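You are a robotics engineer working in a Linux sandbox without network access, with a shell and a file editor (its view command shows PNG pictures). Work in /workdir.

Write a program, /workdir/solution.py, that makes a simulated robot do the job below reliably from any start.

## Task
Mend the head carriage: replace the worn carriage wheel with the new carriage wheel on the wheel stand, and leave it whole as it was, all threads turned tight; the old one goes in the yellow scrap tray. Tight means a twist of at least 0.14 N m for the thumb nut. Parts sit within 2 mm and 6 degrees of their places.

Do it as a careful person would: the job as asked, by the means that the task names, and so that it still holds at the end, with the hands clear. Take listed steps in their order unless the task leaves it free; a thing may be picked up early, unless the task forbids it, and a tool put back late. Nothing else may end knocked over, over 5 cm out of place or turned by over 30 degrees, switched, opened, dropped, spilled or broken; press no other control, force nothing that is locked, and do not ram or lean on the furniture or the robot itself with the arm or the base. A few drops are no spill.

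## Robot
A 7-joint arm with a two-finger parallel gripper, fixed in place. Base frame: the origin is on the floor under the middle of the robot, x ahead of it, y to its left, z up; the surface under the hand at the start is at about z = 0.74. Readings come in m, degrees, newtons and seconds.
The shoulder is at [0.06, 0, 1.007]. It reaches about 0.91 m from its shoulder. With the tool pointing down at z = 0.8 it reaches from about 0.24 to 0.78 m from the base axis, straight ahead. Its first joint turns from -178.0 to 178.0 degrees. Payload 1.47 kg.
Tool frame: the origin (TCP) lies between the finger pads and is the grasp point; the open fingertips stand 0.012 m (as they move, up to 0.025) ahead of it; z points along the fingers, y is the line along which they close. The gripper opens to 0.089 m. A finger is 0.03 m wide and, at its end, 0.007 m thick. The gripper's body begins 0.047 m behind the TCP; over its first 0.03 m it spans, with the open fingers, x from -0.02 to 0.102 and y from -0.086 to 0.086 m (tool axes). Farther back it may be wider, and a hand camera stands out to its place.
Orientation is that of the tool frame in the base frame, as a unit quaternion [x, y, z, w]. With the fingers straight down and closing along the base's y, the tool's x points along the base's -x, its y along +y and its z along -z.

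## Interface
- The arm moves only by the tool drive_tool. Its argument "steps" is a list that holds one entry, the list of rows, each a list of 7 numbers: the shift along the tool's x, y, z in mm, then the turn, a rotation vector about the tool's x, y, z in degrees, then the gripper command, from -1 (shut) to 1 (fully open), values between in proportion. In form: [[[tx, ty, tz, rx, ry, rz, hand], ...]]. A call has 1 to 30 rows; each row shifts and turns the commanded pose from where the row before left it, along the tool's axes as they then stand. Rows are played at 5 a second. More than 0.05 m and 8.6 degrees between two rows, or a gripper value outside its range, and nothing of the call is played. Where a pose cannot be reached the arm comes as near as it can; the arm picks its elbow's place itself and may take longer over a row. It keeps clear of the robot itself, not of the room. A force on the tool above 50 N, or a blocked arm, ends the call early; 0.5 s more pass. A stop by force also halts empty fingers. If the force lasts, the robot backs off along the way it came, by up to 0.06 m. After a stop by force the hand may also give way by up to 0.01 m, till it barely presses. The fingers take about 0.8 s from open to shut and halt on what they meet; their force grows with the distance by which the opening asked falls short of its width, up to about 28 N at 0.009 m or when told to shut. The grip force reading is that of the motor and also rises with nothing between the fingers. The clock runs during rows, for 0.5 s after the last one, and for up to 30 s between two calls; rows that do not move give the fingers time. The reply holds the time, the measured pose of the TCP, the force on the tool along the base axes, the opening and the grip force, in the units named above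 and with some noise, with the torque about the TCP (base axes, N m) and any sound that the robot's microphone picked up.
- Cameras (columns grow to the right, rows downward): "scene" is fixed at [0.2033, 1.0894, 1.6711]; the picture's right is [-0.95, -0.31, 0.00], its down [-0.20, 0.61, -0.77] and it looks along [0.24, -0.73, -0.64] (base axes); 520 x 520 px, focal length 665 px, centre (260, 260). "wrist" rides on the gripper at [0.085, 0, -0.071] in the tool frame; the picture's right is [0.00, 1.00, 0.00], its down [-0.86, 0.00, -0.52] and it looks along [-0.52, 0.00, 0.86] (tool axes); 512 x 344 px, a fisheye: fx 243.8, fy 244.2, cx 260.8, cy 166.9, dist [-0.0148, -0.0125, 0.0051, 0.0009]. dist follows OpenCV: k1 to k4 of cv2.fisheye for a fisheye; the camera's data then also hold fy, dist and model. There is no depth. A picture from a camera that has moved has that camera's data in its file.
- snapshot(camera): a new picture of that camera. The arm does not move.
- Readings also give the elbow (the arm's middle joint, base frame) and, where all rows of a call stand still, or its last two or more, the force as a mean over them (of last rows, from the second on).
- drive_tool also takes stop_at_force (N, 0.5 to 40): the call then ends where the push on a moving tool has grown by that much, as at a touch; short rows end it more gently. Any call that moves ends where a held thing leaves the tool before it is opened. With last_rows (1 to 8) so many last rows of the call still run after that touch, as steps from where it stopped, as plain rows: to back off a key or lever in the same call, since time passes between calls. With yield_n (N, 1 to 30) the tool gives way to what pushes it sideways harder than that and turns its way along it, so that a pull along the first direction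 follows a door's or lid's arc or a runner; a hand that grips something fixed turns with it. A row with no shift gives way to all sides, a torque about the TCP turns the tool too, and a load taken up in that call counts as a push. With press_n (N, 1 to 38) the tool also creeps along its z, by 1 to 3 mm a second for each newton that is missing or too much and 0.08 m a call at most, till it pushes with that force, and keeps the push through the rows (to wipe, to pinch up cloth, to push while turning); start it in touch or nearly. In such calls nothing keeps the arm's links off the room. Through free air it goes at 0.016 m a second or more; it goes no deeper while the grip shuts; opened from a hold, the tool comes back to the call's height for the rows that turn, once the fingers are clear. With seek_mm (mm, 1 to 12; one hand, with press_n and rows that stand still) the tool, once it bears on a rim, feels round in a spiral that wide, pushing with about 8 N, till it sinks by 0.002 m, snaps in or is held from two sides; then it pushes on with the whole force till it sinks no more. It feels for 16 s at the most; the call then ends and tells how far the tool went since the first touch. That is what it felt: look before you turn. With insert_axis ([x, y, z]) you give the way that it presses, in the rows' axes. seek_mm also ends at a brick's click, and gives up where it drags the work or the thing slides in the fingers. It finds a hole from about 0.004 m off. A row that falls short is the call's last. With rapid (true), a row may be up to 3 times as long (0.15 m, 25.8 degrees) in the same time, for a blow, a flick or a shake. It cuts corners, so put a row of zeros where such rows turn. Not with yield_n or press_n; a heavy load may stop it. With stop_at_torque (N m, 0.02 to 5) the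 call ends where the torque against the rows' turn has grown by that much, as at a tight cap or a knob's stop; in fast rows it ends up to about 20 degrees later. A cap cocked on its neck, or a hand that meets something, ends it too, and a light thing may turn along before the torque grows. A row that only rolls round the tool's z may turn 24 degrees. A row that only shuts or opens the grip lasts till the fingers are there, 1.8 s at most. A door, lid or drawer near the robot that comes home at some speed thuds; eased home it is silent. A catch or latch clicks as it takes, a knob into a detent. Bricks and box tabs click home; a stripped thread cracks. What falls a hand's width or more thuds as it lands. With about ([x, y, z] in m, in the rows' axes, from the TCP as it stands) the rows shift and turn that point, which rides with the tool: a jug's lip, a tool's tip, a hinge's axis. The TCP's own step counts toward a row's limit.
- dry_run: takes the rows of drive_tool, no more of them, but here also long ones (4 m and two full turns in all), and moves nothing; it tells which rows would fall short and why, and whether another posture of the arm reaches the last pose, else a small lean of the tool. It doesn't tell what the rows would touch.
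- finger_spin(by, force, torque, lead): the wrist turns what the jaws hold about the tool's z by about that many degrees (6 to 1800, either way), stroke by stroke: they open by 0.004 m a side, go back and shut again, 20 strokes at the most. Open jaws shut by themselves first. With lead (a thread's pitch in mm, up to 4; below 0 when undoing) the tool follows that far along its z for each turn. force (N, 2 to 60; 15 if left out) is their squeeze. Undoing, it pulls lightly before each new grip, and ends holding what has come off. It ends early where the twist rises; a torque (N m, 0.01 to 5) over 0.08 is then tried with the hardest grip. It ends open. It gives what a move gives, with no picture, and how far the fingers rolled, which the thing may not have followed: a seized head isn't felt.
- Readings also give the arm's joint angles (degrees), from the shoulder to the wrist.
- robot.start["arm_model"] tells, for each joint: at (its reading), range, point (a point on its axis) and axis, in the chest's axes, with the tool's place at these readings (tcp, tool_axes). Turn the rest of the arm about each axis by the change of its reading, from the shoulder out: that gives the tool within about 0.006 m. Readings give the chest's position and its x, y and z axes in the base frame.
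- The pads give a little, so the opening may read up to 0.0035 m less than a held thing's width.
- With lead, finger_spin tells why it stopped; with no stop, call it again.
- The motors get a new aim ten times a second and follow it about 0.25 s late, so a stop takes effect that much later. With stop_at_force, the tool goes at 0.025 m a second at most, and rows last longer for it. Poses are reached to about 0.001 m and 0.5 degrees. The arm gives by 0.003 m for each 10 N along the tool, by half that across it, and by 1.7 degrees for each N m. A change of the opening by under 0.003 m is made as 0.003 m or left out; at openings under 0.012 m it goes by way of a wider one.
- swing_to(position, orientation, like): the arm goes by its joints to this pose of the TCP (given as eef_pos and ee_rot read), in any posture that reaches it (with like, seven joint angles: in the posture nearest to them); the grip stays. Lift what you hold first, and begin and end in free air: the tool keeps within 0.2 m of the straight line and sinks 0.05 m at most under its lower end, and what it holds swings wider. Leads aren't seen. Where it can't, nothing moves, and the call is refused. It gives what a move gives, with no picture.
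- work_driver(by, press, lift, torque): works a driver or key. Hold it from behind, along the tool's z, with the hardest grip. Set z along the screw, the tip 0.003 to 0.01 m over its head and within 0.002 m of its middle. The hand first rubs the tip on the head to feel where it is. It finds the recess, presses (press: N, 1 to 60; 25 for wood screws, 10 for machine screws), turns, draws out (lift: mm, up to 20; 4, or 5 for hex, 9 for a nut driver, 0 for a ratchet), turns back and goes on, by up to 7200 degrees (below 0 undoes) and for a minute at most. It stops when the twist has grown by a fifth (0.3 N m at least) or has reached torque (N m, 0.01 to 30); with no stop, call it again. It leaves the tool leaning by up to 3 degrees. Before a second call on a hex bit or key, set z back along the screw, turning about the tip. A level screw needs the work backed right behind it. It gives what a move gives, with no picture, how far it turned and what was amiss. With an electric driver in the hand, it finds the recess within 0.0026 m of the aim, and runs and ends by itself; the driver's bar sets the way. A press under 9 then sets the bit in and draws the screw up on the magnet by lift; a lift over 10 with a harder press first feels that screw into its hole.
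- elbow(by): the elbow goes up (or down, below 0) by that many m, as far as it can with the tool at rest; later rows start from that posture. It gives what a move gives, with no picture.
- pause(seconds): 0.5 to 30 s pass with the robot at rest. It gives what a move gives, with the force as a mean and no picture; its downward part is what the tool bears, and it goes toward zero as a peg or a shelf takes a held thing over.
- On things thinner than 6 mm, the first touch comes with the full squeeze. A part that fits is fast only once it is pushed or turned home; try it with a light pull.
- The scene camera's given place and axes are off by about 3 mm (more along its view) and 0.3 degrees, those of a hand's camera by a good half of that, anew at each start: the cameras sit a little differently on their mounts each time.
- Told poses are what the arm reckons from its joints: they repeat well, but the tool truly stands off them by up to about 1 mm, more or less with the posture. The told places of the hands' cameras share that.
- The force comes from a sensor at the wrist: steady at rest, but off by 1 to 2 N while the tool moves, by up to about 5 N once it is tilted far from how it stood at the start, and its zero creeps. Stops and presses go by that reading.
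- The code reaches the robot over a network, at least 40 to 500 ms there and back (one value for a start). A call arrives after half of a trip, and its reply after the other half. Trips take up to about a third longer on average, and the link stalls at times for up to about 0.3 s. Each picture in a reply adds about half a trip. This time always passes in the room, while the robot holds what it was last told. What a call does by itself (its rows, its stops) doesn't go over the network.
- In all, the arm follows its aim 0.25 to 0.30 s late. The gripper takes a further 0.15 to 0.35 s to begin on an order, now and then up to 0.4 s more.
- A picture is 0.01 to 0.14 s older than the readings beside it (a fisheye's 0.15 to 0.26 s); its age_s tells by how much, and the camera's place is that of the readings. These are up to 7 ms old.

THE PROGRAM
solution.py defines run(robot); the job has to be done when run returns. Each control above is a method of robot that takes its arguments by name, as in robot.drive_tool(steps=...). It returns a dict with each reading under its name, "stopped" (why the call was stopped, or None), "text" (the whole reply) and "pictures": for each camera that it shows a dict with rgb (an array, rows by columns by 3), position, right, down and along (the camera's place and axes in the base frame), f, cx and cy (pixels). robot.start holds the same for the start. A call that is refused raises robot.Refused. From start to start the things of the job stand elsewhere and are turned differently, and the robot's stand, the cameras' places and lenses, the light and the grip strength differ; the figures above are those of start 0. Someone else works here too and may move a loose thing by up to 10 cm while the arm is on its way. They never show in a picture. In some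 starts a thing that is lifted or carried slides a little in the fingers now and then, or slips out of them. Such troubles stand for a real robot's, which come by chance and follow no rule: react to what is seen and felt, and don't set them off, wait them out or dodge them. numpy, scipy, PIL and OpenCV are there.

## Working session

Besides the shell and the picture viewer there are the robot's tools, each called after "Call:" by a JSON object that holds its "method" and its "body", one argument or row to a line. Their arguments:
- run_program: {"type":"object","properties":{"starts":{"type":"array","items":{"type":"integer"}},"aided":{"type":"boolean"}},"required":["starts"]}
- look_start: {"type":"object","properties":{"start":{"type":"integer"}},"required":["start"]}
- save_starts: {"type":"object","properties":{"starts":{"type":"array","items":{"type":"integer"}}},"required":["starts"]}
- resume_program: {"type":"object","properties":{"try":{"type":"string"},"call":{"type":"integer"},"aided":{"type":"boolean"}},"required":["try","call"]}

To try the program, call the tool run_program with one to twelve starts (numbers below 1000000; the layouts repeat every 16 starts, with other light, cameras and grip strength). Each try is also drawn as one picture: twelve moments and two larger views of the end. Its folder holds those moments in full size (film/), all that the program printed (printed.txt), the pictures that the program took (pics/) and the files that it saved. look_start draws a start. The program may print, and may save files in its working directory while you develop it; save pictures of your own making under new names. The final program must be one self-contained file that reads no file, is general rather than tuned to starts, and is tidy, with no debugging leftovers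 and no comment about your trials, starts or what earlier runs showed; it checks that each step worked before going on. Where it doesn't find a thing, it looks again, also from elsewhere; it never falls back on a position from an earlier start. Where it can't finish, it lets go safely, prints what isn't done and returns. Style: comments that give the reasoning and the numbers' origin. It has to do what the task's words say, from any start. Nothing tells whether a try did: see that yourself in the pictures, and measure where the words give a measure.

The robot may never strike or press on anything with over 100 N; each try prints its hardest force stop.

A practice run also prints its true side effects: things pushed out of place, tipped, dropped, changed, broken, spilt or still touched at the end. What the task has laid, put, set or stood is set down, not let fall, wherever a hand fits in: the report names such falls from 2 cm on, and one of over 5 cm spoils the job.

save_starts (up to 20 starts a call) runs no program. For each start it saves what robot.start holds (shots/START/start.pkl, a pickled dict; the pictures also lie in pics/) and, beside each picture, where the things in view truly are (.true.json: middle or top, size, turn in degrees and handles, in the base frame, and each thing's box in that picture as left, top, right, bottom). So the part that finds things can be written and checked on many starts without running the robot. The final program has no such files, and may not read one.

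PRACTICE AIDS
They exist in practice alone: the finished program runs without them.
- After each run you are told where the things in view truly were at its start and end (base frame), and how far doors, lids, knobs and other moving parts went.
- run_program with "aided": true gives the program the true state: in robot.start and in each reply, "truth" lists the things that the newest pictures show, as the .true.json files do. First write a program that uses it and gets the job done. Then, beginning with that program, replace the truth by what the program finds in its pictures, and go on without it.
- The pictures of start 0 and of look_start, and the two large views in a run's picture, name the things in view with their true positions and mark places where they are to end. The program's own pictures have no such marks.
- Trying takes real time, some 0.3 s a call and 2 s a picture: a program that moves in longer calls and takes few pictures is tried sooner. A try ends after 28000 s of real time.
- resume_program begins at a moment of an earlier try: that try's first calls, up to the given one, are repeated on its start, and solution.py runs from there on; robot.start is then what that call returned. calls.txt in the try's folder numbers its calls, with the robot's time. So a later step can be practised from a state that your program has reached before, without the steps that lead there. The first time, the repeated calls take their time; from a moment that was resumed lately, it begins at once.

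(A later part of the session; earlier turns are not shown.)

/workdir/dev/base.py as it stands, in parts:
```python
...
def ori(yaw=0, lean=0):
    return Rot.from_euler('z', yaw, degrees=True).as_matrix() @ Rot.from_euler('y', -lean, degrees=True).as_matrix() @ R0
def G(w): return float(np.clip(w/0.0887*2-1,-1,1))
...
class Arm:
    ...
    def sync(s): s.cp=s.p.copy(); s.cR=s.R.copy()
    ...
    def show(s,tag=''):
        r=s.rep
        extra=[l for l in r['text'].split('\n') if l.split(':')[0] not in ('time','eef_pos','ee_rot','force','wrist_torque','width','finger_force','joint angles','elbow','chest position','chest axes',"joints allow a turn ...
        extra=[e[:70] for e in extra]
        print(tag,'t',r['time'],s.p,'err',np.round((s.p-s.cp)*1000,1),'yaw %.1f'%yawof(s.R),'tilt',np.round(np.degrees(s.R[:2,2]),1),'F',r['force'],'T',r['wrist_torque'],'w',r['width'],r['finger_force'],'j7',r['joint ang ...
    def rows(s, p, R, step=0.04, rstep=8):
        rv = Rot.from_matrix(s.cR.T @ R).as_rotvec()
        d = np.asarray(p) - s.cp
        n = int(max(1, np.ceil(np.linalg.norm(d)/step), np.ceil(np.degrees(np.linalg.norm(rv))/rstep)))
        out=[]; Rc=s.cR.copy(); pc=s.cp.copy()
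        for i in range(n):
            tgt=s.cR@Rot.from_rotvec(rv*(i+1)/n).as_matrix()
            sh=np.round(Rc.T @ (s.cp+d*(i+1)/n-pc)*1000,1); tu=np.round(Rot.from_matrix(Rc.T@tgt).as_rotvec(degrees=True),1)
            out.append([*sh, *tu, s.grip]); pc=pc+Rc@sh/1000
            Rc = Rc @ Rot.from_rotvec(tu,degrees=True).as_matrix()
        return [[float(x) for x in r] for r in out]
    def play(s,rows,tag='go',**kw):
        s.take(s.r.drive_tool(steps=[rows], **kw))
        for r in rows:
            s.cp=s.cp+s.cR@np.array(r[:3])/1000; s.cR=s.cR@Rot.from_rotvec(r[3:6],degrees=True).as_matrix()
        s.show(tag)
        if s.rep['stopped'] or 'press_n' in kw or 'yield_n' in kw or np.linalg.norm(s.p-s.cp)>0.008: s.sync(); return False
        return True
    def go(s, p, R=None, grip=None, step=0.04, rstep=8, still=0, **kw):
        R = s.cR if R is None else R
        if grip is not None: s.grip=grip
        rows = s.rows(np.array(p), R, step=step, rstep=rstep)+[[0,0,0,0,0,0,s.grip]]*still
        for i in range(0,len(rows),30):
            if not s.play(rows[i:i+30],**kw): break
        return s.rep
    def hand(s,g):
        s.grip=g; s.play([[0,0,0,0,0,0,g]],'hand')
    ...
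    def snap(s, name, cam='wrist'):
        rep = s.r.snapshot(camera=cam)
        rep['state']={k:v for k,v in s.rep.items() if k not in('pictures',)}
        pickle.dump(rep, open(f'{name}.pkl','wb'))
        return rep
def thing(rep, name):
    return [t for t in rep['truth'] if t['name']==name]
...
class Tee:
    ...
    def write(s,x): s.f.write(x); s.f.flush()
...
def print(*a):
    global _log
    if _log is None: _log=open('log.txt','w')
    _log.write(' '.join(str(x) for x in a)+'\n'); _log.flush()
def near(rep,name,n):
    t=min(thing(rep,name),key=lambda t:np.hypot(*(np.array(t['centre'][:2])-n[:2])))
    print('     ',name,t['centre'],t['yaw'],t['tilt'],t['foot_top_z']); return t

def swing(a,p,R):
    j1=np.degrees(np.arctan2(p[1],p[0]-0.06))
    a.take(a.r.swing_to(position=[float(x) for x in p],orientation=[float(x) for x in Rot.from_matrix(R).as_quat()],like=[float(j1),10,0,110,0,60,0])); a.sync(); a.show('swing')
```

Call:
{"method": "run_program", "body": {
  "starts": [0,2,5,14],
  "aided": true
}}

```text
start 0: the program ran to its end; ended at 571 s after 120 calls; force stops 1, the hardest at 54 N; side effects: none; picture: runs/011_start0/film.png
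truly, at the start (base frame, m): carriage wheel middle [0.566, 0.166, 0.759], turned -90.0 degrees; carriage wheel middle [0.403, -0.022, 0.757], turned -59.0 degrees; front plate middle [0.536, 0.138, 0.778], turned -90.0 degrees; thumb nut middle [0.566, 0.166, 0.78], turned -90.0 degrees; thumb nut middle [0.566, 0.11, 0.78], turned -90.0 degrees; thumb nut middle [0.505, 0.138, 0.78], turned -90.0 degrees; worn carriage wheel middle [0.505, 0.138, 0.759], turned -90.0 degrees; yellow scrap tray top [0.545, 0.368, 0.744], turned -90.0 degrees; wheel stand middle [0.403, -0.022, 0.748], turned -59.0 degrees; scrap tray middle [0.545, 0.368, 0.752], turned -90.0 degrees
truly, at the end (base frame, m): carriage wheel middle [0.566, 0.166, 0.759], turned -90.0 degrees; carriage wheel middle [0.403, -0.022, 0.757], turned -59.0 degrees; front plate middle [0.536, 0.138, 0.778], turned -90.0 degrees; thumb nut middle [0.43, 0.229, 0.747], turned 14.0 degrees; thumb nut middle [0.505, 0.138, 0.785], turned 24.0 degrees; worn carriage wheel middle [0.505, 0.138, 0.759], turned -89.0 degrees; yellow scrap tray top [0.545, 0.368, 0.744], turned -90.0 degrees; wheel stand middle [0.403, -0.022, 0.748], turned -59.0 degrees; scrap tray middle [0.545, 0.368, 0.752], turned -90.0 degrees; gold stepper driver middle [0.508, -0.145, 0.755], turned -90.0 degrees; blue stepper driver middle [0.56, -0.145, 0.755], turned -90.0 degrees; antistatic mat middle [0.56, -0.17, 0.742], turned -90.0 degrees; blue stepper driver middle [0.508, -0.195, 0.755], turned -90.0 degrees; gold stepper driver middle [0.56, -0.195, 0.755], turned -90.0 degrees; carriage leaflet middle [0.885, 0.215, 0.873], turned -97.0 degrees

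start 2: the program ran to its end; ended at 535 s after 120 calls; force stops 1, the hardest at 76 N; side effects: none; picture: runs/011_start2/film.png
truly, at the start (base frame, m): carriage wheel middle [0.766, 0.016, 0.759], turned -90.0 degrees; carriage wheel middle [0.619, -0.117, 0.757], turned -107.0 degrees; front plate middle [0.736, -0.012, 0.778], turned -90.0 degrees; thumb nut middle [0.766, 0.016, 0.78], turned -90.0 degrees; thumb nut middle [0.766, -0.04, 0.78], turned -90.0 degrees; thumb nut middle [0.705, -0.012, 0.78], turned -90.0 degrees; worn carriage wheel middle [0.705, -0.012, 0.759], turned -90.0 degrees; yellow scrap tray top [0.745, 0.218, 0.744], turned -90.0 degrees; wheel stand middle [0.619, -0.117, 0.748], turned -107.0 degrees
truly, at the end (base frame, m): carriage wheel middle [0.766, 0.016, 0.759], turned -91.0 degrees; carriage wheel middle [0.619, -0.117, 0.757], turned -107.0 degrees; front plate middle [0.735, -0.012, 0.778], turned -90.0 degrees; thumb nut middle [0.766, 0.016, 0.785], turned -30.0 degrees; thumb nut middle [0.634, -0.063, 0.747], turned 107.0 degrees; thumb nut middle [0.632, 0.007, 0.747], turned 45.0 degrees; worn carriage wheel middle [0.705, -0.012, 0.759], turned -90.0 degrees; yellow scrap tray top [0.745, 0.218, 0.744], turned -90.0 degrees; wheel stand middle [0.619, -0.117, 0.748], turned -107.0 degrees; scrap tray middle [0.745, 0.218, 0.752], turned -90.0 degrees; gold stepper driver middle [0.708, -0.295, 0.755], turned -90.0 degrees; blue stepper driver middle [0.76, -0.295, 0.755], turned -90.0 degrees; carriage leaflet middle [1.015, 0.026, 0.873], turned -81.0 degrees; antistatic mat middle [0.76, -0.32, 0.742], turned -90.0 degrees; blue stepper driver middle [0.708, -0.345, 0.755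], turned -90.0 degrees; gold stepper driver middle [0.76, -0.345, 0.755], turned -90.0 degrees

start 5: the program ran to its end; ended at 573 s after 120 calls; force stops 2, the hardest at 67 N; side effects: none; picture: runs/011_start5/film.png
truly, at the start (base frame, m): carriage wheel middle [0.716, 0.116, 0.759], turned -90.0 degrees; carriage wheel middle [0.658, -0.082, 0.757], turned -105.0 degrees; front plate middle [0.686, 0.088, 0.778], turned -90.0 degrees; thumb nut middle [0.716, 0.116, 0.78], turned -90.0 degrees; thumb nut middle [0.716, 0.06, 0.78], turned -90.0 degrees; thumb nut middle [0.655, 0.088, 0.78], turned -90.0 degrees; worn carriage wheel middle [0.655, 0.088, 0.759], turned -90.0 degrees; yellow scrap tray top [0.695, 0.318, 0.744], turned -90.0 degrees
truly, at the end (base frame, m): carriage wheel middle [0.716, 0.116, 0.759], turned -90.0 degrees; carriage wheel middle [0.658, -0.082, 0.757], turned -105.0 degrees; front plate middle [0.686, 0.088, 0.778], turned -90.0 degrees; thumb nut middle [0.59, 0.183, 0.752], turned 56.0 degrees; thumb nut middle [0.667, 0.02, 0.749], turned 168.0 degrees; thumb nut middle [0.655, 0.088, 0.785], turned 12.0 degrees; worn carriage wheel middle [0.656, 0.088, 0.759], turned -90.0 degrees; yellow scrap tray top [0.695, 0.318, 0.744], turned -90.0 degrees; wheel stand middle [0.658, -0.082, 0.748], turned -105.0 degrees; scrap tray middle [0.695, 0.318, 0.752], turned -90.0 degrees; carriage leaflet middle [0.95, 0.126, 0.873], turned -85.0 degrees; gold stepper driver middle [0.658, -0.195, 0.755], turned -90.0 degrees; blue stepper driver middle [0.71, -0.195, 0.755], turned -90.0 degrees; antistatic mat middle [0.71, -0.22, 0.742], turned -90.0 degrees; blue stepper driver middle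 [0.658, -0.245, 0.755], turned -90.0 degrees; gold stepper driver middle [0.71, -0.245, 0.755], turned -90.0 degrees

start 14: the program ran to its end; ended at 540 s after 120 calls; force stops 0; side effects: none; picture: runs/011_start14/film.png
truly, at the start (base frame, m): carriage wheel middle [0.616, 0.166, 0.759], turned -90.0 degrees; carriage wheel middle [0.599, -0.046, 0.757], turned -109.0 degrees; front plate middle [0.586, 0.138, 0.778], turned -90.0 degrees; thumb nut middle [0.616, 0.166, 0.78], turned -90.0 degrees; thumb nut middle [0.616, 0.11, 0.78], turned -90.0 degrees; thumb nut middle [0.555, 0.138, 0.78], turned -90.0 degrees; worn carriage wheel middle [0.555, 0.138, 0.759], turned -90.0 degrees; yellow scrap tray top [0.595, 0.368, 0.744], turned -90.0 degrees; scrap tray middle [0.595, 0.368, 0.752], turned -90.0 degrees; wheel stand middle [0.599, -0.046, 0.748], turned -109.0 degrees
truly, at the end (base frame, m): carriage wheel middle [0.616, 0.166, 0.759], turned -90.0 degrees; carriage wheel middle [0.599, -0.046, 0.757], turned -109.0 degrees; front plate middle [0.586, 0.138, 0.778], turned -90.0 degrees; thumb nut middle [0.616, 0.166, 0.785], turned 41.0 degrees; thumb nut middle [0.482, 0.088, 0.747], turned 105.0 degrees; thumb nut middle [0.555, 0.138, 0.785], turned 26.0 degrees; worn carriage wheel middle [0.555, 0.138, 0.759], turned -90.0 degrees; yellow scrap tray top [0.595, 0.368, 0.744], turned -90.0 degrees; wheel stand middle [0.599, -0.046, 0.748], turned -109.0 degrees; scrap tray middle [0.595, 0.368, 0.752], turned -90.0 degrees; gold stepper driver middle [0.558, -0.145, 0.755], turned -90.0 degrees; blue stepper driver middle [0.61, -0.145, 0.755], turned -90.0 degrees; antistatic mat middle [0.61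, -0.17, 0.742], turned -90.0 degrees; blue stepper driver middle [0.558, -0.195, 0.755], turned -90.0 degrees; gold stepper driver middle [0.61, -0.195, 0.755], turned -90.0 degrees; carriage leaflet middle [0.922, 0.231, 0.873], turned -99.0 degrees
```

```bash
cd /workdir; f(){ sed 's/tilt \[[^]]*\]//; s/j7 [-0-9.]*//; s/thumb nut//' $1 | cut -c1-230; }; f runs/011_start0/log.txt | head -8; echo ...; f runs/011_start0/log.txt | awk '/strokes/{n++; if(n%15>0 && n%15<12){getline; next}} {print}' | sed -n 9,200p | tail -52
```

```text
swing t 4.1 [0.436  0.1381 0.8998] err [0. 0. 0.] yaw 180.0  F [0.1, 0.0, 0.0] T [-0.01, 0.0, 0.0] w 0.0887 0.1  []
[0.04, 0, 0, 0, 0, 0] t 11.0 [0.436  0.1382 0.9   ] err [-1.2  0.1  0.2] yaw -179.9  F [-0.1, 0.0, 0.0] T [0.0, -0.02, -0.01] w 0.0887 0.0  ['mean force: [0.08, -0.02, -0.01]']
[0.14, 0, 0, 0, 0, 0] t 17.9 [0.4393 0.1381 0.9   ] err [-2.1 -0.   0.2] yaw -179.9  F [0.0, -0.1, -0.1] T [0.02, 0.01, -0.01] w 0.0887 0.0  []
[0.16, 0, 0, 0, 0, 0] t 24.8 [0.4443 0.1376 0.9   ] err [-1.9 -0.5  0.2] yaw -179.9  F [-0.1, 0.1, 0.0] T [-0.02, -0.02, 0.0] w 0.0887 0.1  []
[0, 0, 0, 0, 0, 0.04] t 31.8 [0.4448 0.1378 0.9001] err [-1.4 -0.3  0.3] yaw 179.1  F [0.0, 0.1, -0.1] T [-0.01, 0.0, -0.01] w 0.0887 0.1  []
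[0, 0, 0, 0, 0, 0.14] t 38.7 [0.4447 0.1376 0.9   ] err [-1.5 -0.5  0.2] yaw 174.6  F [-0.1, 0.1, 0.0] T [-0.03, -0.02, -0.01] w 0.0887 0.1  []
[0, 0, 0, 0, 0, 0.16] t 45.6 [0.4447 0.1375 0.9   ] err [-1.5 -0.6  0.2] yaw 170.0  F [0.0, -0.1, -0.2] T [0.0, 0.0, 0.0] w 0.0887 0.1  []
go t 47.9 [0.566  0.1101 0.8292] err [-0.   0.3 -0.8] yaw 124.9  F [0.2, 0.0, 0.0] T [-0.01, 0.03, 0.0] w 0.0312 0.1  []
...
       [0.505, 0.138, 0.78] -90.0 0 [0.773, 0.787]
go t 224.2 [0.566  0.1657 0.8294] err [-0.  -0.6 -0.6] yaw -125.2  F [0.2, 0.0, -0.4] T [0.0, 0.03, 0.0] w 0.0307 0.0  ['stops so far: 1, the hardest at 54 N']
go t 227.0 [0.5663 0.1658 0.8026] err [ 0.3 -0.5 -0.4] yaw -125.3  F [0.4, 0.2, -0.2] T [-0.03, 0.07, 0.0] w 0.0307 0.0  ['stops so far: 1, the hardest at 54 N']
go t 228.7 [0.5662 0.1661 0.803 ] err [ 0.2 -0.2 -0. ] yaw -95.1  F [0.2, -0.1, -0.2] T [0.0, 0.03, 0.0] w 0.0307 0.1  ['stops so far: 1, the hardest at 54 N']
strokes t 345.1 [0.5659 0.166  0.8062] err [-0.1 -0.3 -0.4] yaw -95.3  F [0.8, -2.6, -0.4] T [-0.02, 0.02, 0.0] w 0.0235 28.3  ['stops so far: 1, the hardest at 54 N']
       [0.566, 0.166, 0.785] -80.0 0 [0.778, 0.792]
strokes t 355.8 [0.566  0.166  0.8062] err [-0.  -0.3 -0.7] yaw -94.9  F [0.9, -1.8, -0.4] T [-0.02, 0.1, 0.0] w 0.0235 27.5  ['stops so far: 1, the hardest at 54 N']
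       [0.566, 0.166, 0.785] 101.0 0 [0.778, 0.792]
strokes t 365.1 [0.5659 0.1659 0.8066] err [-0.1 -0.4 -0.3] yaw -95.1  F [0.6, -1.7, -0.3] T [-0.04, 0.06, 0.0] w 0.0235 28.0  ['stops so far: 1, the hardest at 54 N']
       [0.566, 0.166, 0.785] -81.0 0 [0.778, 0.792]
strokes t 374.4 [0.5658 0.1659 0.8067] err [-0.2 -0.4 -0.2] yaw -94.9  F [1.3, -2.9, -0.3] T [-0.05, 0.03, 0.0] w 0.0235 27.9  ['stops so far: 1, the hardest at 54 N']
       [0.566, 0.166, 0.785] 100.0 0 [0.778, 0.792]
go t 376.4 [0.566  0.1659 0.8067] err [-0.  -0.4 -0.2] yaw -125.1  F [1.4, -2.3, -0.4] T [-0.05, 0.06, 0.0] w 0.0235 27.9  ['stops so far: 1, the hardest at 54 N']
go t 378.6 [0.5657 0.1664 0.8097] err [-0.3  0.1 -0.2] yaw -125.0  F [0.5, -0.1, -0.8] T [0.01, 0.08, 0.0] w 0.0235 28.2  ['mean force: [0.65, -0.35, -0.84]', 'stops so far: 1, the hardest at 54 N']
       [0.565, 0.167, 0.788] 70.0 0 [0.781, 0.795]
go t 380.4 [0.5657 0.1661 0.8196] err [-0.3 -0.2 -0.3] yaw -125.0  F [0.4, 0.0, -0.8] T [0.01, 0.07, -0.01] w 0.0235 27.9  ['stops so far: 1, the hardest at 54 N']
       [0.565, 0.167, 0.798] 70.0 0 [0.791, 0.805]
go t 383.5 [0.4307 0.2282 0.8195] err [-0.3  0.2 -0.4] yaw -179.8  F [0.5, -0.4, -0.8] T [0.07, 0.07, 0.01] w 0.0235 28.1  ['stops so far: 1, the hardest at 54 N']
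go t 385.0 [0.4305 0.2281 0.7755] err [-0.5  0.1 -0.5] yaw 179.7  F [0.4, -0.2, -0.5] T [0.03, 0.08, 0.0] w 0.0235 27.5  ['stops so far: 1, the hardest at 54 N']
go t 388.8 [0.4307 0.228  0.7686] err [-0.3  0.   6.6] yaw 179.7  F [0.3, -0.2, 0.2] T [0.03, 0.06, 0.0] w 0.0235 28.0  ['stops so far: 1, the hardest at 54 N', 'stopped in row 11: the force on the tool changed by as much as was a
       [0.43, 0.229, 0.747] 14.0 0 [0.74, 0.754]
hand t 390.3 [0.4307 0.228  0.7686] err [0. 0. 0.] yaw 179.7  F [0.4, -0.2, -0.2] T [0.04, 0.06, 0.0] w 0.036 0.1  ['mean force: [0.34, -0.17, -0.17]', 'stops so far: 1, the hardest at 54 N']
       [0.43, 0.229, 0.747] 14.0 0 [0.74, 0.754]
go t 392.7 [0.4307 0.2281 0.7933] err [ 0.1  0.1 -0.3] yaw 179.7  F [0.5, -0.1, -0.5] T [0.01, 0.08, -0.01] w 0.036 0.0  ['stops so far: 1, the hardest at 54 N']
go t 394.9 [0.4305 0.2279 0.8337] err [-0.1 -0.1  0.1] yaw 179.7  F [0.6, -0.1, -0.4] T [0.02, 0.1, -0.02] w 0.036 0.1  ['stops so far: 1, the hardest at 54 N']
       [0.43, 0.229, 0.747] 14.0 0 [0.74, 0.754]
go t 397.2 [0.5061 0.1385 0.8299] err [ 0.6  0.5 -0.1] yaw 179.9  F [0.3, -0.1, -0.4] T [0.01, 0.05, -0.01] w 0.0312 0.0  ['stops so far: 1, the hardest at 54 N']
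go t 399.9 [0.5058 0.1381 0.8025] err [ 0.3  0.1 -0.5] yaw 179.9  F [0.4, -0.1, -0.2] T [0.01, 0.07, 0.0] w 0.0307 0.1  ['stops so far: 1, the hardest at 54 N']
go t 401.7 [0.5058 0.139  0.8031] err [0.3 1.  0.1] yaw -149.7  F [0.4, -0.1, -0.4] T [0.01, 0.07, 0.0] w 0.0312 0.1  ['stops so far: 1, the hardest at 54 N']
strokes t 518.6 [0.5053 0.1372 0.8063] err [-0.2 -0.8 -0.3] yaw -149.7  F [-1.5, -2.3, 0.4] T [0.0, 0.07, -0.02] w 0.024 27.9  ['stops so far: 1, the hardest at 54 N']
       [0.505, 0.138, 0.785] -108.0 0 [0.778, 0.792]
strokes t 529.0 [0.5055 0.1374 0.8071] err [-0.  -0.6  0.2] yaw -150.0  F [-1.4, -2.6, 0.4] T [-0.01, 0.1, -0.01] w 0.0235 28.5  ['stops so far: 1, the hardest at 54 N']
       [0.506, 0.138, 0.785] 75.0 0 [0.778, 0.792]
strokes t 538.3 [0.5055 0.1373 0.807 ] err [-0.  -0.7  0.1] yaw -150.0  F [-1.1, -3.0, -0.1] T [-0.07, 0.11, -0.01] w 0.0235 27.8  ['stops so far: 1, the hardest at 54 N']
       [0.506, 0.138, 0.785] -105.0 0 [0.778, 0.792]
strokes t 547.8 [0.5055 0.1376 0.8066] err [-0.  -0.4 -0.3] yaw -149.9  F [-0.8, -2.6, -0.2] T [0.0, 0.09, -0.01] w 0.0235 28.4  ['stops so far: 1, the hardest at 54 N']
       [0.506, 0.138, 0.785] 75.0 0 [0.778, 0.792]
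go t 549.7 [0.5055 0.1372 0.8066] err [-0.  -0.8 -0.3] yaw -179.7  F [-0.7, -3.5, -0.7] T [0.03, 0.06, 0.01] w 0.0235 28.1  ['stops so far: 1, the hardest at 54 N']
go t 552.0 [0.5055 0.1371 0.8066] err [-0.  -0.9 -3.3] yaw -179.7  F [1.7, -2.6, -4.9] T [0.11, 0.05, 0.01] w 0.0235 27.5  ['mean force: [1.66, -2.71, -4.87]', 'stops so far: 1, the hardest at 54 N']
       [0.505, 0.138, 0.785] 46.0 0 [0.778, 0.792]
go t 553.5 [0.5053 0.1372 0.8069] err [ -0.2  -0.8 -13. ] yaw -179.7  F [0.0, -3.0, -0.3] T [-0.03, 0.1, 0.0] w 0.0235 27.9  ['stops so far: 1, the hardest at 54 N', 'stopped in row 3: the force on the tool changed by as much as w
       [0.505, 0.138, 0.785] 46.0 0 [0.778, 0.792]
go t 555.8 [0.4413 0.1572 0.8065] err [10.3 -0.8 -0.4] yaw -180.0  F [0.2, -0.4, -0.7] T [0.05, 0.05, -0.01] w 0.0 22.3  ['stops so far: 1, the hardest at 54 N', 'stopped in row 4: the held thing left the tool; the commanded pose 
go t 557.3 [0.4311 0.1579 0.7759] err [ 0.1 -0.1 -0.1] yaw 179.9  F [0.5, -0.3, -0.6] T [0.05, 0.08, 0.0] w 0.0 22.0  ['stops so far: 1, the hardest at 54 N']
go t 561.6 [0.4308 0.1582 0.764 ] err [-0.2  0.2  2. ] yaw 179.9  F [0.4, -0.3, -0.1] T [0.05, 0.07, -0.01] w 0.0 23.1  ['stops so far: 1, the hardest at 54 N', 'stopped in row 14: the force on the tool changed by as much as was a
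       [0.43, 0.229, 0.747] 14.0 0 [0.74, 0.754]
hand t 563.4 [0.4307 0.1582 0.7642] err [-0.1  0.   0.2] yaw 179.9  F [0.2, 0.1, 0.1] T [0.01, 0.09, 0.0] w 0.036 0.1  ['mean force: [0.34, 0.06, 0.02]', 'stops so far: 1, the hardest at 54 N']
       [0.43, 0.229, 0.747] 14.0 0 [0.74, 0.754]
go t 565.7 [0.4308 0.1584 0.7888] err [-0.   0.2 -0.2] yaw 179.9  F [0.5, -0.2, -0.8] T [0.04, 0.08, -0.01] w 0.036 0.1  ['stops so far: 1, the hardest at 54 N']
go t 567.8 [0.4313 0.1579 0.829 ] err [ 0.5 -0.3 -0. ] yaw 179.9  F [0.4, -0.2, -0.8] T [0.03, 0.07, -0.02] w 0.036 0.0  ['stops so far: 1, the hardest at 54 N']
       [0.43, 0.229, 0.747] 14.0 0 [0.74, 0.754]
go t 570.0 [0.5014 0.1378 0.8506] err [ 0.4 -0.2  0.6] yaw 179.9  F [0.3, -0.3, -0.7] T [0.03, 0.06, -0.01] w 0.036 0.0  ['stops so far: 1, the hardest at 54 N']
```

```bash
cd /workdir; f(){ sed "s/tilt \[[^]]*\]//; s/j7 [-0-9.]*//; s/thumb nut//; s/'stops so far[^']*'//; s/err \[[^]]*\]//; s/'mean force[^']*'//" $1 | cut -c1-200; }; for s in 0 2 5; do echo START $s; f runs/011_start$s/log.txt | grep -n -B7 -A3 "limit" | head -24; done
```

```text
START 0
39-strokes t 199.3 [0.5658 0.1098 0.8066]  yaw 154.9  F [0.4, -1.2, 0.0] T [-0.04, 0.06, -0.01] w 0.0245 28.0  []
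40-       [0.566, 0.11, 0.785] 86.0 0 [0.778, 0.792]
41-go t 201.2 [0.5658 0.1095 0.8065]  yaw 124.5  F [-2.2, -3.2, 0.8] T [0.01, -0.02, 0.01] w 0.0245 28.1  []
42-go t 203.3 [0.5658 0.1095 0.8065]  yaw 124.5  F [1.0, -2.6, -5.1] T [0.04, -0.09, 0.01] w 0.0245 28.0  []
43-       [0.566, 0.11, 0.785] 56.0 0 [0.778, 0.792]
44-go t 204.9 [0.5658 0.1095 0.8066]  yaw 124.6  F [0.9, -0.8, -0.3] T [-0.09, 0.12, -0.03] w 0.0245 27.7  ['stopped in row 3: the force on the tool changed by as much as was aske']
45-       [0.566, 0.11, 0.785] 56.0 0 [0.778, 0.792]
46:go t 207.1 [0.5568 0.1153 0.817 ]  yaw 138.4  F [2.2, 1.0, 0.4] T [-0.11, 0.21, 0.0] w 0.0 20.3  [, 'stopped in row 4: the force on the tool passed its limit at 54 N (the ']
47-go t 209.4 [0.4299 0.0869 0.7753]  yaw 138.4  F [0.6, 0.0, -0.3] T [-0.01, 0.09, 0.0] w 0.0 21.3  []
48-go t 213.7 [0.43   0.0867 0.765 ]  yaw 138.4  F [0.6, 0.2, 0.0] T [-0.02, 0.08, -0.02] w 0.0 21.4  [, 'stopped in row 13: the force on the tool changed by as much as was ask']
49-       [0.505, 0.138, 0.78] -90.0 0 [0.773, 0.787]
START 2
87-       [0.766, 0.016, 0.785] 77.0 0 [0.778, 0.792]
88-go t 357.3 [0.7659 0.0164 0.807 ]  yaw -125.1  F [0.1, 0.4, 0.2] T [-0.04, -0.08, 0.02] w 0.0243 28.1  []
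89-go t 358.9 [0.7659 0.0164 0.8071]  yaw -125.1  F [0.6, 0.4, -4.6] T [-0.05, -0.11, 0.0] w 0.0243 28.2  []
90-       [0.766, 0.016, 0.785] 47.0 0 [0.778, 0.792]
91-go t 360.4 [0.7659 0.0163 0.8071]  yaw -125.1  F [-0.9, 0.1, -0.4] T [-0.01, 0.02, 0.02] w 0.0243 28.2  ['stopped in row 4: the force on the tool changed by as much as was aske']
92-       [0.766, 0.016, 0.785] 47.0 0 [0.778, 0.792]
93-go t 361.9 [0.756  0.0091 0.8132]  yaw -137.8  F [4.1, -1.6, -3.5] T [-0.03, -0.05, 0.23] w 0.0236 27.7  ['stopped in row 4: the held thing left the tool; the commanded pose is ']
94:go t 363.1 [0.7333 0.0226 0.8065]  yaw -137.7  F [-3.1, 0.6, -1.7] T [-0.08, -0.31, 0.0] w 0.0 20.5  [, 'stopped in row 3: the force on the tool passed its limit at 76 N (the ']
95-go t 364.9 [0.7458 0.025  0.8094]  yaw -137.1  F [-3.0, 1.0, -0.1] T [0.05, -0.05, 0.01] w 0.0 20.7  [, 'stopped in row 4: the force on the tool changed by as much as was aske']
96-       [0.705, -0.012, 0.78] -90.0 0 [0.773, 0.787]
97-hand t 366.6 [0.7442 0.0285 0.8058]  yaw -136.9  F [-4.4, 4.4, -3.3] T [0.1, 0.05, 0.05] w 0.0359 0.1  [, ]
START 5
39-strokes t 200.4 [0.7159 0.0595 0.8072]  yaw 155.4  F [-0.3, -0.4, 2.6] T [0.02, 0.03, -0.01] w 0.0239 28.0  []
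40-       [0.716, 0.06, 0.785] 79.0 0 [0.778, 0.792]
41-go t 202.4 [0.7161 0.0592 0.8071]  yaw 125.0  F [0.7, -0.3, 1.0] T [0.04, -0.04, 0.02] w 0.0239 27.8  []
42-go t 204.7 [0.7161 0.0592 0.8071]  yaw 125.0  F [1.2, -0.2, -4.2] T [0.04, -0.08, 0.0] w 0.0239 27.5  []
43-       [0.716, 0.06, 0.785] 49.0 0 [0.778, 0.792]
44-go t 206.4 [0.7161 0.0592 0.8072]  yaw 124.9  F [-0.6, -0.1, 0.2] T [0.0, 0.03, -0.01] w 0.0239 27.6  ['stopped in row 4: the force on the tool changed by as much as was aske']
45-       [0.716, 0.06, 0.785] 49.0 0 [0.778, 0.792]
46:go t 208.5 [0.7066 0.0656 0.8133]  yaw 136.4  F [2.5, 0.6, -2.4] T [0.01, 0.05, -0.24] w 0.0239 27.5  [, 'stopped in row 3: the force on the tool passed its limit at 60 N (the ']
47:go t 210.0 [0.7042 0.0655 0.8147]  yaw 135.5  F [2.8, -0.2, 0.4] T [0.05, 0.18, 0.0] w 0.0239 27.9  [, 'stopped in row 3: the force on the tool passed its limit at 67 N (the ']
48-go t 212.5 [0.7009 0.0648 0.8151]  yaw 135.7  F [-1.2, -0.6, 3.4] T [0.11, 0.08, 0.02] w 0.0239 28.1  [, 'stopped in row 5: the force on the tool changed by as much as was aske']
49-       [0.655, 0.088, 0.78] -90.0 0 [0.773, 0.787]
50-hand t 214.1 [0.7014 0.0648 0.8137]  yaw 135.7  F [-0.4, -0.5, 0.4] T [0.03, -0.03, 0.0] w 0.0361 0.5  [, ]
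```

```bash
cd /workdir; f(){ sed "s/tilt \[[^]]*\]//; s/j7 [-0-9.]*//; s/thumb nut//; s/'stops so far[^']*'//; s/err \[[^]]*\]//; s/'mean force[^']*'//" $1 | cut -c1-200; }; f runs/011_start5/log.txt | grep -v strokes | grep -v "0 \[0.77[3-8], 0.7[89]" | sed -n 8,42p
```

```text
go t 47.8 [0.7155 0.0603 0.8295]  yaw 125.2  F [-0.2, 0.2, 0.2] T [-0.02, -0.03, 0.01] w 0.0312 0.1  []
go t 50.5 [0.716  0.0594 0.8026]  yaw 125.2  F [-0.1, 0.1, 0.2] T [-0.03, -0.02, 0.01] w 0.0312 0.1  []
go t 52.2 [0.7158 0.06   0.8023]  yaw 155.0  F [-0.2, 0.2, 0.1] T [-0.03, -0.03, 0.0] w 0.0312 0.0  []
go t 202.4 [0.7161 0.0592 0.8071]  yaw 125.0  F [0.7, -0.3, 1.0] T [0.04, -0.04, 0.02] w 0.0239 27.8  []
go t 204.7 [0.7161 0.0592 0.8071]  yaw 125.0  F [1.2, -0.2, -4.2] T [0.04, -0.08, 0.0] w 0.0239 27.5  []
go t 206.4 [0.7161 0.0592 0.8072]  yaw 124.9  F [-0.6, -0.1, 0.2] T [0.0, 0.03, -0.01] w 0.0239 27.6  ['stopped in row 4: the force on the tool changed by as much as was aske']
go t 208.5 [0.7066 0.0656 0.8133]  yaw 136.4  F [2.5, 0.6, -2.4] T [0.01, 0.05, -0.24] w 0.0239 27.5  [, 'stopped in row 3: the force on the tool passed its limit at 60 N (the ']
go t 210.0 [0.7042 0.0655 0.8147]  yaw 135.5  F [2.8, -0.2, 0.4] T [0.05, 0.18, 0.0] w 0.0239 27.9  [, 'stopped in row 3: the force on the tool passed its limit at 67 N (the ']
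go t 212.5 [0.7009 0.0648 0.8151]  yaw 135.7  F [-1.2, -0.6, 3.4] T [0.11, 0.08, 0.02] w 0.0239 28.1  [, 'stopped in row 5: the force on the tool changed by as much as was aske']
hand t 214.1 [0.7014 0.0648 0.8137]  yaw 135.7  F [-0.4, -0.5, 0.4] T [0.03, -0.03, 0.0] w 0.0361 0.5  [, ]
go t 216.5 [0.7018 0.0654 0.8396]  yaw 135.7  F [-0.2, -0.4, 0.1] T [0.06, -0.03, 0.0] w 0.0361 0.0  []
go t 218.7 [0.7012 0.0651 0.8794]  yaw 135.7  F [0.0, -0.1, 0.2] T [0.01, 0.01, -0.01] w 0.0361 0.0  []
       [0.667, 0.02, 0.749] 168.0 39 [0.734, 0.764]
go t 223.1 [0.7172 0.1168 0.8282]  yaw -125.3  F [0.0, -0.2, 0.2] T [0.03, 0.0, 0.01] w 0.0312 0.1  []
go t 225.9 [0.7167 0.1167 0.8012]  yaw -125.3  F [0.1, -0.4, 0.3] T [0.05, 0.02, 0.0] w 0.0312 0.0  []
go t 227.6 [0.7166 0.1169 0.8015]  yaw -95.3  F [-0.3, -0.1, 0.0] T [0.0, -0.03, 0.0] w 0.0312 0.1  []
go t 378.7 [0.7167 0.1164 0.8062]  yaw -125.3  F [0.5, -0.6, 0.0] T [0.0, 0.0, 0.0] w 0.0239 28.1  []
go t 381.0 [0.7167 0.1167 0.8088]  yaw -125.2  F [0.0, -0.1, -0.4] T [0.02, 0.0, 0.0] w 0.0239 28.3  [, ]
       [0.716, 0.116, 0.788] 66.0 0 [0.781, 0.795]
go t 382.8 [0.7163 0.1168 0.8192]  yaw -125.2  F [-0.1, -0.2, -0.3] T [0.03, -0.02, -0.01] w 0.0239 28.2  []
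       [0.716, 0.116, 0.798] 66.0 0 [0.791, 0.805]
go t 386.1 [0.5819 0.1785 0.8188]  yaw 179.8  F [0.2, -0.6, -0.3] T [0.08, 0.04, -0.01] w 0.0 21.4  [, 'stopped in row 8: the held thing left the tool; the commanded pose is ']
go t 387.6 [0.585  0.1837 0.7876]  yaw -180.0  F [-0.4, 4.1, 15.7] T [0.24, -0.01, -0.02] w 0.0 21.8  []
go t 389.9 [0.5845 0.183  0.7879]  yaw -179.9  F [0.1, -0.1, 1.1] T [0.05, -0.01, 0.0] w 0.0 21.5  [, 'stopped in row 3: the force on the tool changed by as much as was aske']
       [0.59, 0.182, 0.752] 55.0 90 [0.736, 0.768]
hand t 391.6 [0.5838 0.1825 0.7883]  yaw -179.9  F [0.2, -0.4, -0.1] T [0.05, 0.03, 0.0] w 0.0361 0.0  [, ]
       [0.59, 0.183, 0.752] 56.0 90 [0.737, 0.767]
go t 394.0 [0.5835 0.1822 0.8131]  yaw -180.0  F [0.1, -0.4, -0.1] T [0.06, 0.01, -0.01] w 0.0361 0.1  []
go t 396.3 [0.5842 0.1823 0.8535]  yaw -180.0  F [0.0, -0.3, 0.0] T [0.04, 0.0, -0.01] w 0.0361 0.1  []
       [0.59, 0.183, 0.752] 56.0 90 [0.737, 0.767]
go t 399.0 [0.6544 0.0862 0.8307]  yaw 179.5  F [0.3, -0.7, -0.3] T [0.06, 0.04, -0.02] w 0.0308 0.1  []
go t 401.7 [0.6545 0.0874 0.8037]  yaw 179.5  F [-0.1, -0.3, 0.0] T [0.03, -0.02, 0.0] w 0.0308 0.0  []
go t 403.5 [0.6534 0.087  0.804 ]  yaw -150.2  F [-0.5, -0.3, 0.2] T [0.03, -0.06, -0.01] w 0.0308 0.0  []
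       [0.655, 0.087, 0.785] 72.0 1 [0.778, 0.793]
       [0.655, 0.088, 0.785] -105.0 1 [0.778, 0.793]
```

```bash
cd /workdir; python3 - <<'E'
s=open('dev/base.py').read()
s=s.replace("tu=np.round(Rot.from_matrix(Rc.T@tgt).as_rotvec(degrees=True),1)","tu=np.round(Rot.from_matrix(Rc.T@tgt).as_rotvec(degrees=True),2)")
s=s.replace("""        extra=[e[:70] for e in extra]""","""        extra=[e[:70] for e in extra if not e.startswith(('stops so','mean f'))]""")
open('dev/base.py','w').write(s)
E
cat > dev/e10.py <<'E'
class Abort(Exception): pass
N='thumb nut'
def held(a,tag):
    if a.rep['width']<0.012 or 'left the tool' in str(a.rep['stopped']):
        print('LOST',tag); a.sync(); a.snap('lost0')
        p=a.p.copy(); a.go([p[0],p[1],0.85],grip=1,still=2)
        for i,yaw in enumerate((180,120,240)):
            R=ori(yaw); a.go([*(p-0.04*R[:,0])[:2],0.85],R,still=1); r=a.snap(f'lost{i+1}')
        for t in r['truth']:
            if 'nut' in t['name'] or 'carriage wheel' in t['name'] or 'plate' in t['name']: print('    ',t)
        raise Abort()
def carry(a,p,R=None,tag='',**kw):
    a.go(p,R,step=kw.pop('step',0.02),**kw); held(a,tag)
def setdown(a,z,tag,name):
    carry(a,[*a.cp[:2],z+0.005],tag=tag); a.snap(tag+'_low')
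    a.go([*a.cp[:2],z-0.005],step=0.001,stop_at_force=3); held(a,tag); near(a.rep,name,a.p)
    a.hand(G(a.rep['width']+0.012)); a.snap(tag+'_rel')
    a.go([*a.cp[:2],0.825],step=0.02,still=1); a.snap(tag+'_over'); return near(a.rep,name,a.p)
def pick(a,p,z,R,w,tag):
    a.go([*a.cp[:2],max(a.cp[2],0.825)],grip=G(w+0.010))
    a.go([*(p-0.04*R[:2,0]),0.83],R,still=1); a.snap(tag+'_look')
    a.go([*p,0.825],R); a.go([*p,z+0.018],still=1); a.snap(tag+'_above')
    a.go([*p,z],step=0.004,stop_at_force=6); a.snap(tag+'_open'); a.hand(-1); a.snap(tag+'_grip')
def job(robot):
    a = Arm(robot)
    c = np.array(thing(robot.start,'front plate')[0]['centre'])
    swing(a,[c[0]-0.1,c[1],0.98],ori(180,-25)); r=a.snap('o0')
    op=G(0.031)
    studs=[(c[:2]+d,y0) for d,y0 in (((0.030,-0.0283),95),((0.030,0.0283),205),((-0.0305,0),150))]
    parks=[]; home=[]
    for i,(n,y0) in enumerate(studs):
        a.go([*n,0.83],ori(y0+30),grip=op,still=1); a.snap(f'n{i}_above')
        a.go([*n,0.803],ori(y0+30),step=0.005)
        a.go([*n,0.803],ori(y0+60)); a.snap(f'n{i}_open')
        for k in range(16):
            rows=([[0,0,0,0,0,0,op]]+[[0,0,0,0,0,20,op]]*3+[[0,0,0,0,0,0,-1]]+[[0,0,-0.1,0,0,-20,-1]]+[[0,0,0,0,0,-20,-1]]*2)*3
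            a.play(rows,'strokes'); a.grip=-1
            if k>=10:
                a.snap(f'n{i}_grip'); p0=a.p.copy()
                a.go(a.cp+[0,0,0.003],still=2); near(a.rep,N,n)
                if a.p[2]-p0[2]>0.0015: break
                a.go(a.cp-[0,0,0.003])
        else: raise Abort()
        home.append(p0); print('OFF',k)
        a.go(a.cp+[0,0,0.004],step=0.003,stop_at_force=10); held(a,f'n{i} lift'); a.snap(f'n{i}_up')
        park=c[:2]+[(-0.085,-0.085,-0.15)[i],(-0.03,0.06,0.06)[i]]
        if i==0: park=c[:2]+[-0.215,0.06]
        if i<2: carry(a,[n[0],c[1]+0.07*np.sign(n[1]-c[1]),a.cp[2]],tag=f'n{i} out'); carry(a,[c[0]-0.07,a.cp[1],a.cp[2]],ori(180),tag=f'n{i} out')
        carry(a,[*park,a.cp[2]],ori(180),tag=f'n{i} out')
        parks.append(np.array(setdown(a,0.769,f'n{i}',N)['centre'][:2]))
    # plate
    P='front plate'; b=c[:2]+[0.007,0]
    pick(a,b,0.804,ori(180),0.018,'p0'); ph=a.p.copy()
    a.go(a.cp+[0,0,0.021],step=0.002,stop_at_force=10); held(a,'plate lift'); near(a.rep,P,b); a.snap('p0_up')
    if a.rep['stopped']: raise Abort()
    carry(a,[b[0]-0.115,b[1]-0.02,a.cp[2]],tag='plate out')
    t=setdown(a,0.780,'p0',P); pp=np.array(t['centre'][:2])+[0.007,0]
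    for i,yaw in enumerate((180,120,240)):
        R=ori(yaw); a.go([*(c-0.035*R[:,0])[:2],0.84],R,still=1,grip=1); r=a.snap(f'bare{i}')
    # worn
    W='worn carriage wheel'; n=studs[2][0]
    pick(a,n,0.7797,ori(180),0.024,'w0'); wh=a.p.copy()
    a.go(a.cp+[0,0,0.030],step=0.002,stop_at_force=10); held(a,'worn lift'); near(a.rep,W,n); r=a.snap('w0_up')
    if a.rep['stopped']: raise Abort()
    tray=np.array((thing(r,'yellow scrap tray') or thing(robot.start,'yellow scrap tray'))[0]['top'][:2])
    carry(a,[*(tray-[0.05,0]),0.812],tag='worn out'); r=a.snap('w0_tray'); tray=np.array(thing(r,'yellow scrap tray')[0]['top'][:2])
    carry(a,[*tray,0.812],tag='worn out')
    setdown(a,0.7697,'w0',W)
    # new
    C='carriage wheel'; a.go([c[0]-0.1,c[1],0.98],ori(180,-25),grip=1,still=1); r=a.snap('o1')
    s=np.array([t for t in thing(r,C) if t['centre'][2]<0.758][0]['centre'][:2])
    a.go([*(s-[0.04,0]),0.84],ori(180)); s=np.array(near(a.snap('w1_pre'),C,s)['centre'][:2])
    pick(a,s,0.7777,ori(180),0.024,'w1')
    a.go(a.cp+[0,0,0.012],step=0.002,stop_at_force=10); held(a,'new lift'); near(a.rep,C,s)
    carry(a,[*s,0.812],tag='new lift'); a.snap('w1_up')
    carry(a,[*wh[:2],0.812],tag='new in',still=1); near(a.rep,C,n); a.snap('w1_at')
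    a.go([*wh[:2],0.776],step=0.001,stop_at_force=5); near(a.rep,C,n); held(a,'new down'); a.snap('w1_on')
    if a.p[2]>0.782: raise Abort()
    a.hand(G(0.034)); a.go([*wh[:2],0.83],step=0.01,still=1); near(a.snap('w1_done'),C,n)
    # plate back
    pick(a,pp,0.780,ori(180),0.018,'p1')
    carry(a,[*a.cp[:2],0.825],tag='plate lift2'); a.snap('p1_up')
    carry(a,[*ph[:2],0.825],tag='plate in',still=1); near(a.rep,P,b); a.snap('p1_at')
    a.go([*ph[:2],0.800],step=0.001,stop_at_force=5); near(a.rep,P,b); held(a,'plate down'); a.snap('p1_on')
    if a.p[2]>0.806: raise Abort()
    a.hand(G(0.030)); a.go([*ph[:2],0.83],step=0.01,still=1); near(a.snap('p1_done'),P,b)
    for i in (1,2,0):
        n,y0=studs[i]
        pick(a,parks[i],0.7695,ori(180),0.024,f'm{i}')
        carry(a,[*a.cp[:2],0.815],tag=f'm{i} lift'); a.snap(f'm{i}_up')
        if i<2: carry(a,[c[0]-0.07,c[1]+0.07*np.sign(n[1]-c[1]),0.815],tag=f'm{i} in'); carry(a,[n[0],a.cp[1],0.815],ori(y0+60),tag=f'm{i} in')
        carry(a,[*home[i][:2],0.815],ori(y0+60),tag=f'm{i} in',still=1); near(a.rep,N,n); a.snap(f'm{i}_at')
        a.go([*home[i][:2],0.804],step=0.0005,stop_at_force=4); near(a.rep,N,n); held(a,f'm{i} down'); a.snap(f'm{i}_on')
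        a.play([[0,0,0,0,0,20,-1]]*3,'first'); a.hand(op); a.go([*home[i][:2],0.807],grip=op)
        for k in range(16):
            rows=([[0,0,0,0,0,0,op]]+[[0,0,0,0,0,-20,op]]*3+[[0,0,0,0,0,0,-1]]+[[0,0,0.1,0,0,20,-1]]+[[0,0,0,0,0,20,-1]]*2)*3
            a.play(rows,'strokes',stop_at_torque=0.1)
            if a.rep['stopped']: break
        near(a.rep,N,n); a.hand(op); a.sync(); a.go([*home[i][:2],0.803],ori(y0+45)); a.hand(-1)
        a.play([[0,0,0,0,0,1,-1]]*15,'tight',stop_at_torque=0.2); a.play([[0,0,0,0,0,0,-1]]*2,'still'); near(a.rep,N,n)
        a.hand(op); a.go([*a.cp[:2],0.83],step=0.01,still=1); a.snap(f'm{i}_done')
    a.go([c[0]-0.1,c[1],0.98],ori(180,-25),grip=1,still=1); r=a.snap('o2'); print('DONE')
def run(robot):
    try: job(robot)
    except Abort: print('ABORT')
E
cat dev/base.py dev/e10.py > solution.py
```

```text
(no output)
```

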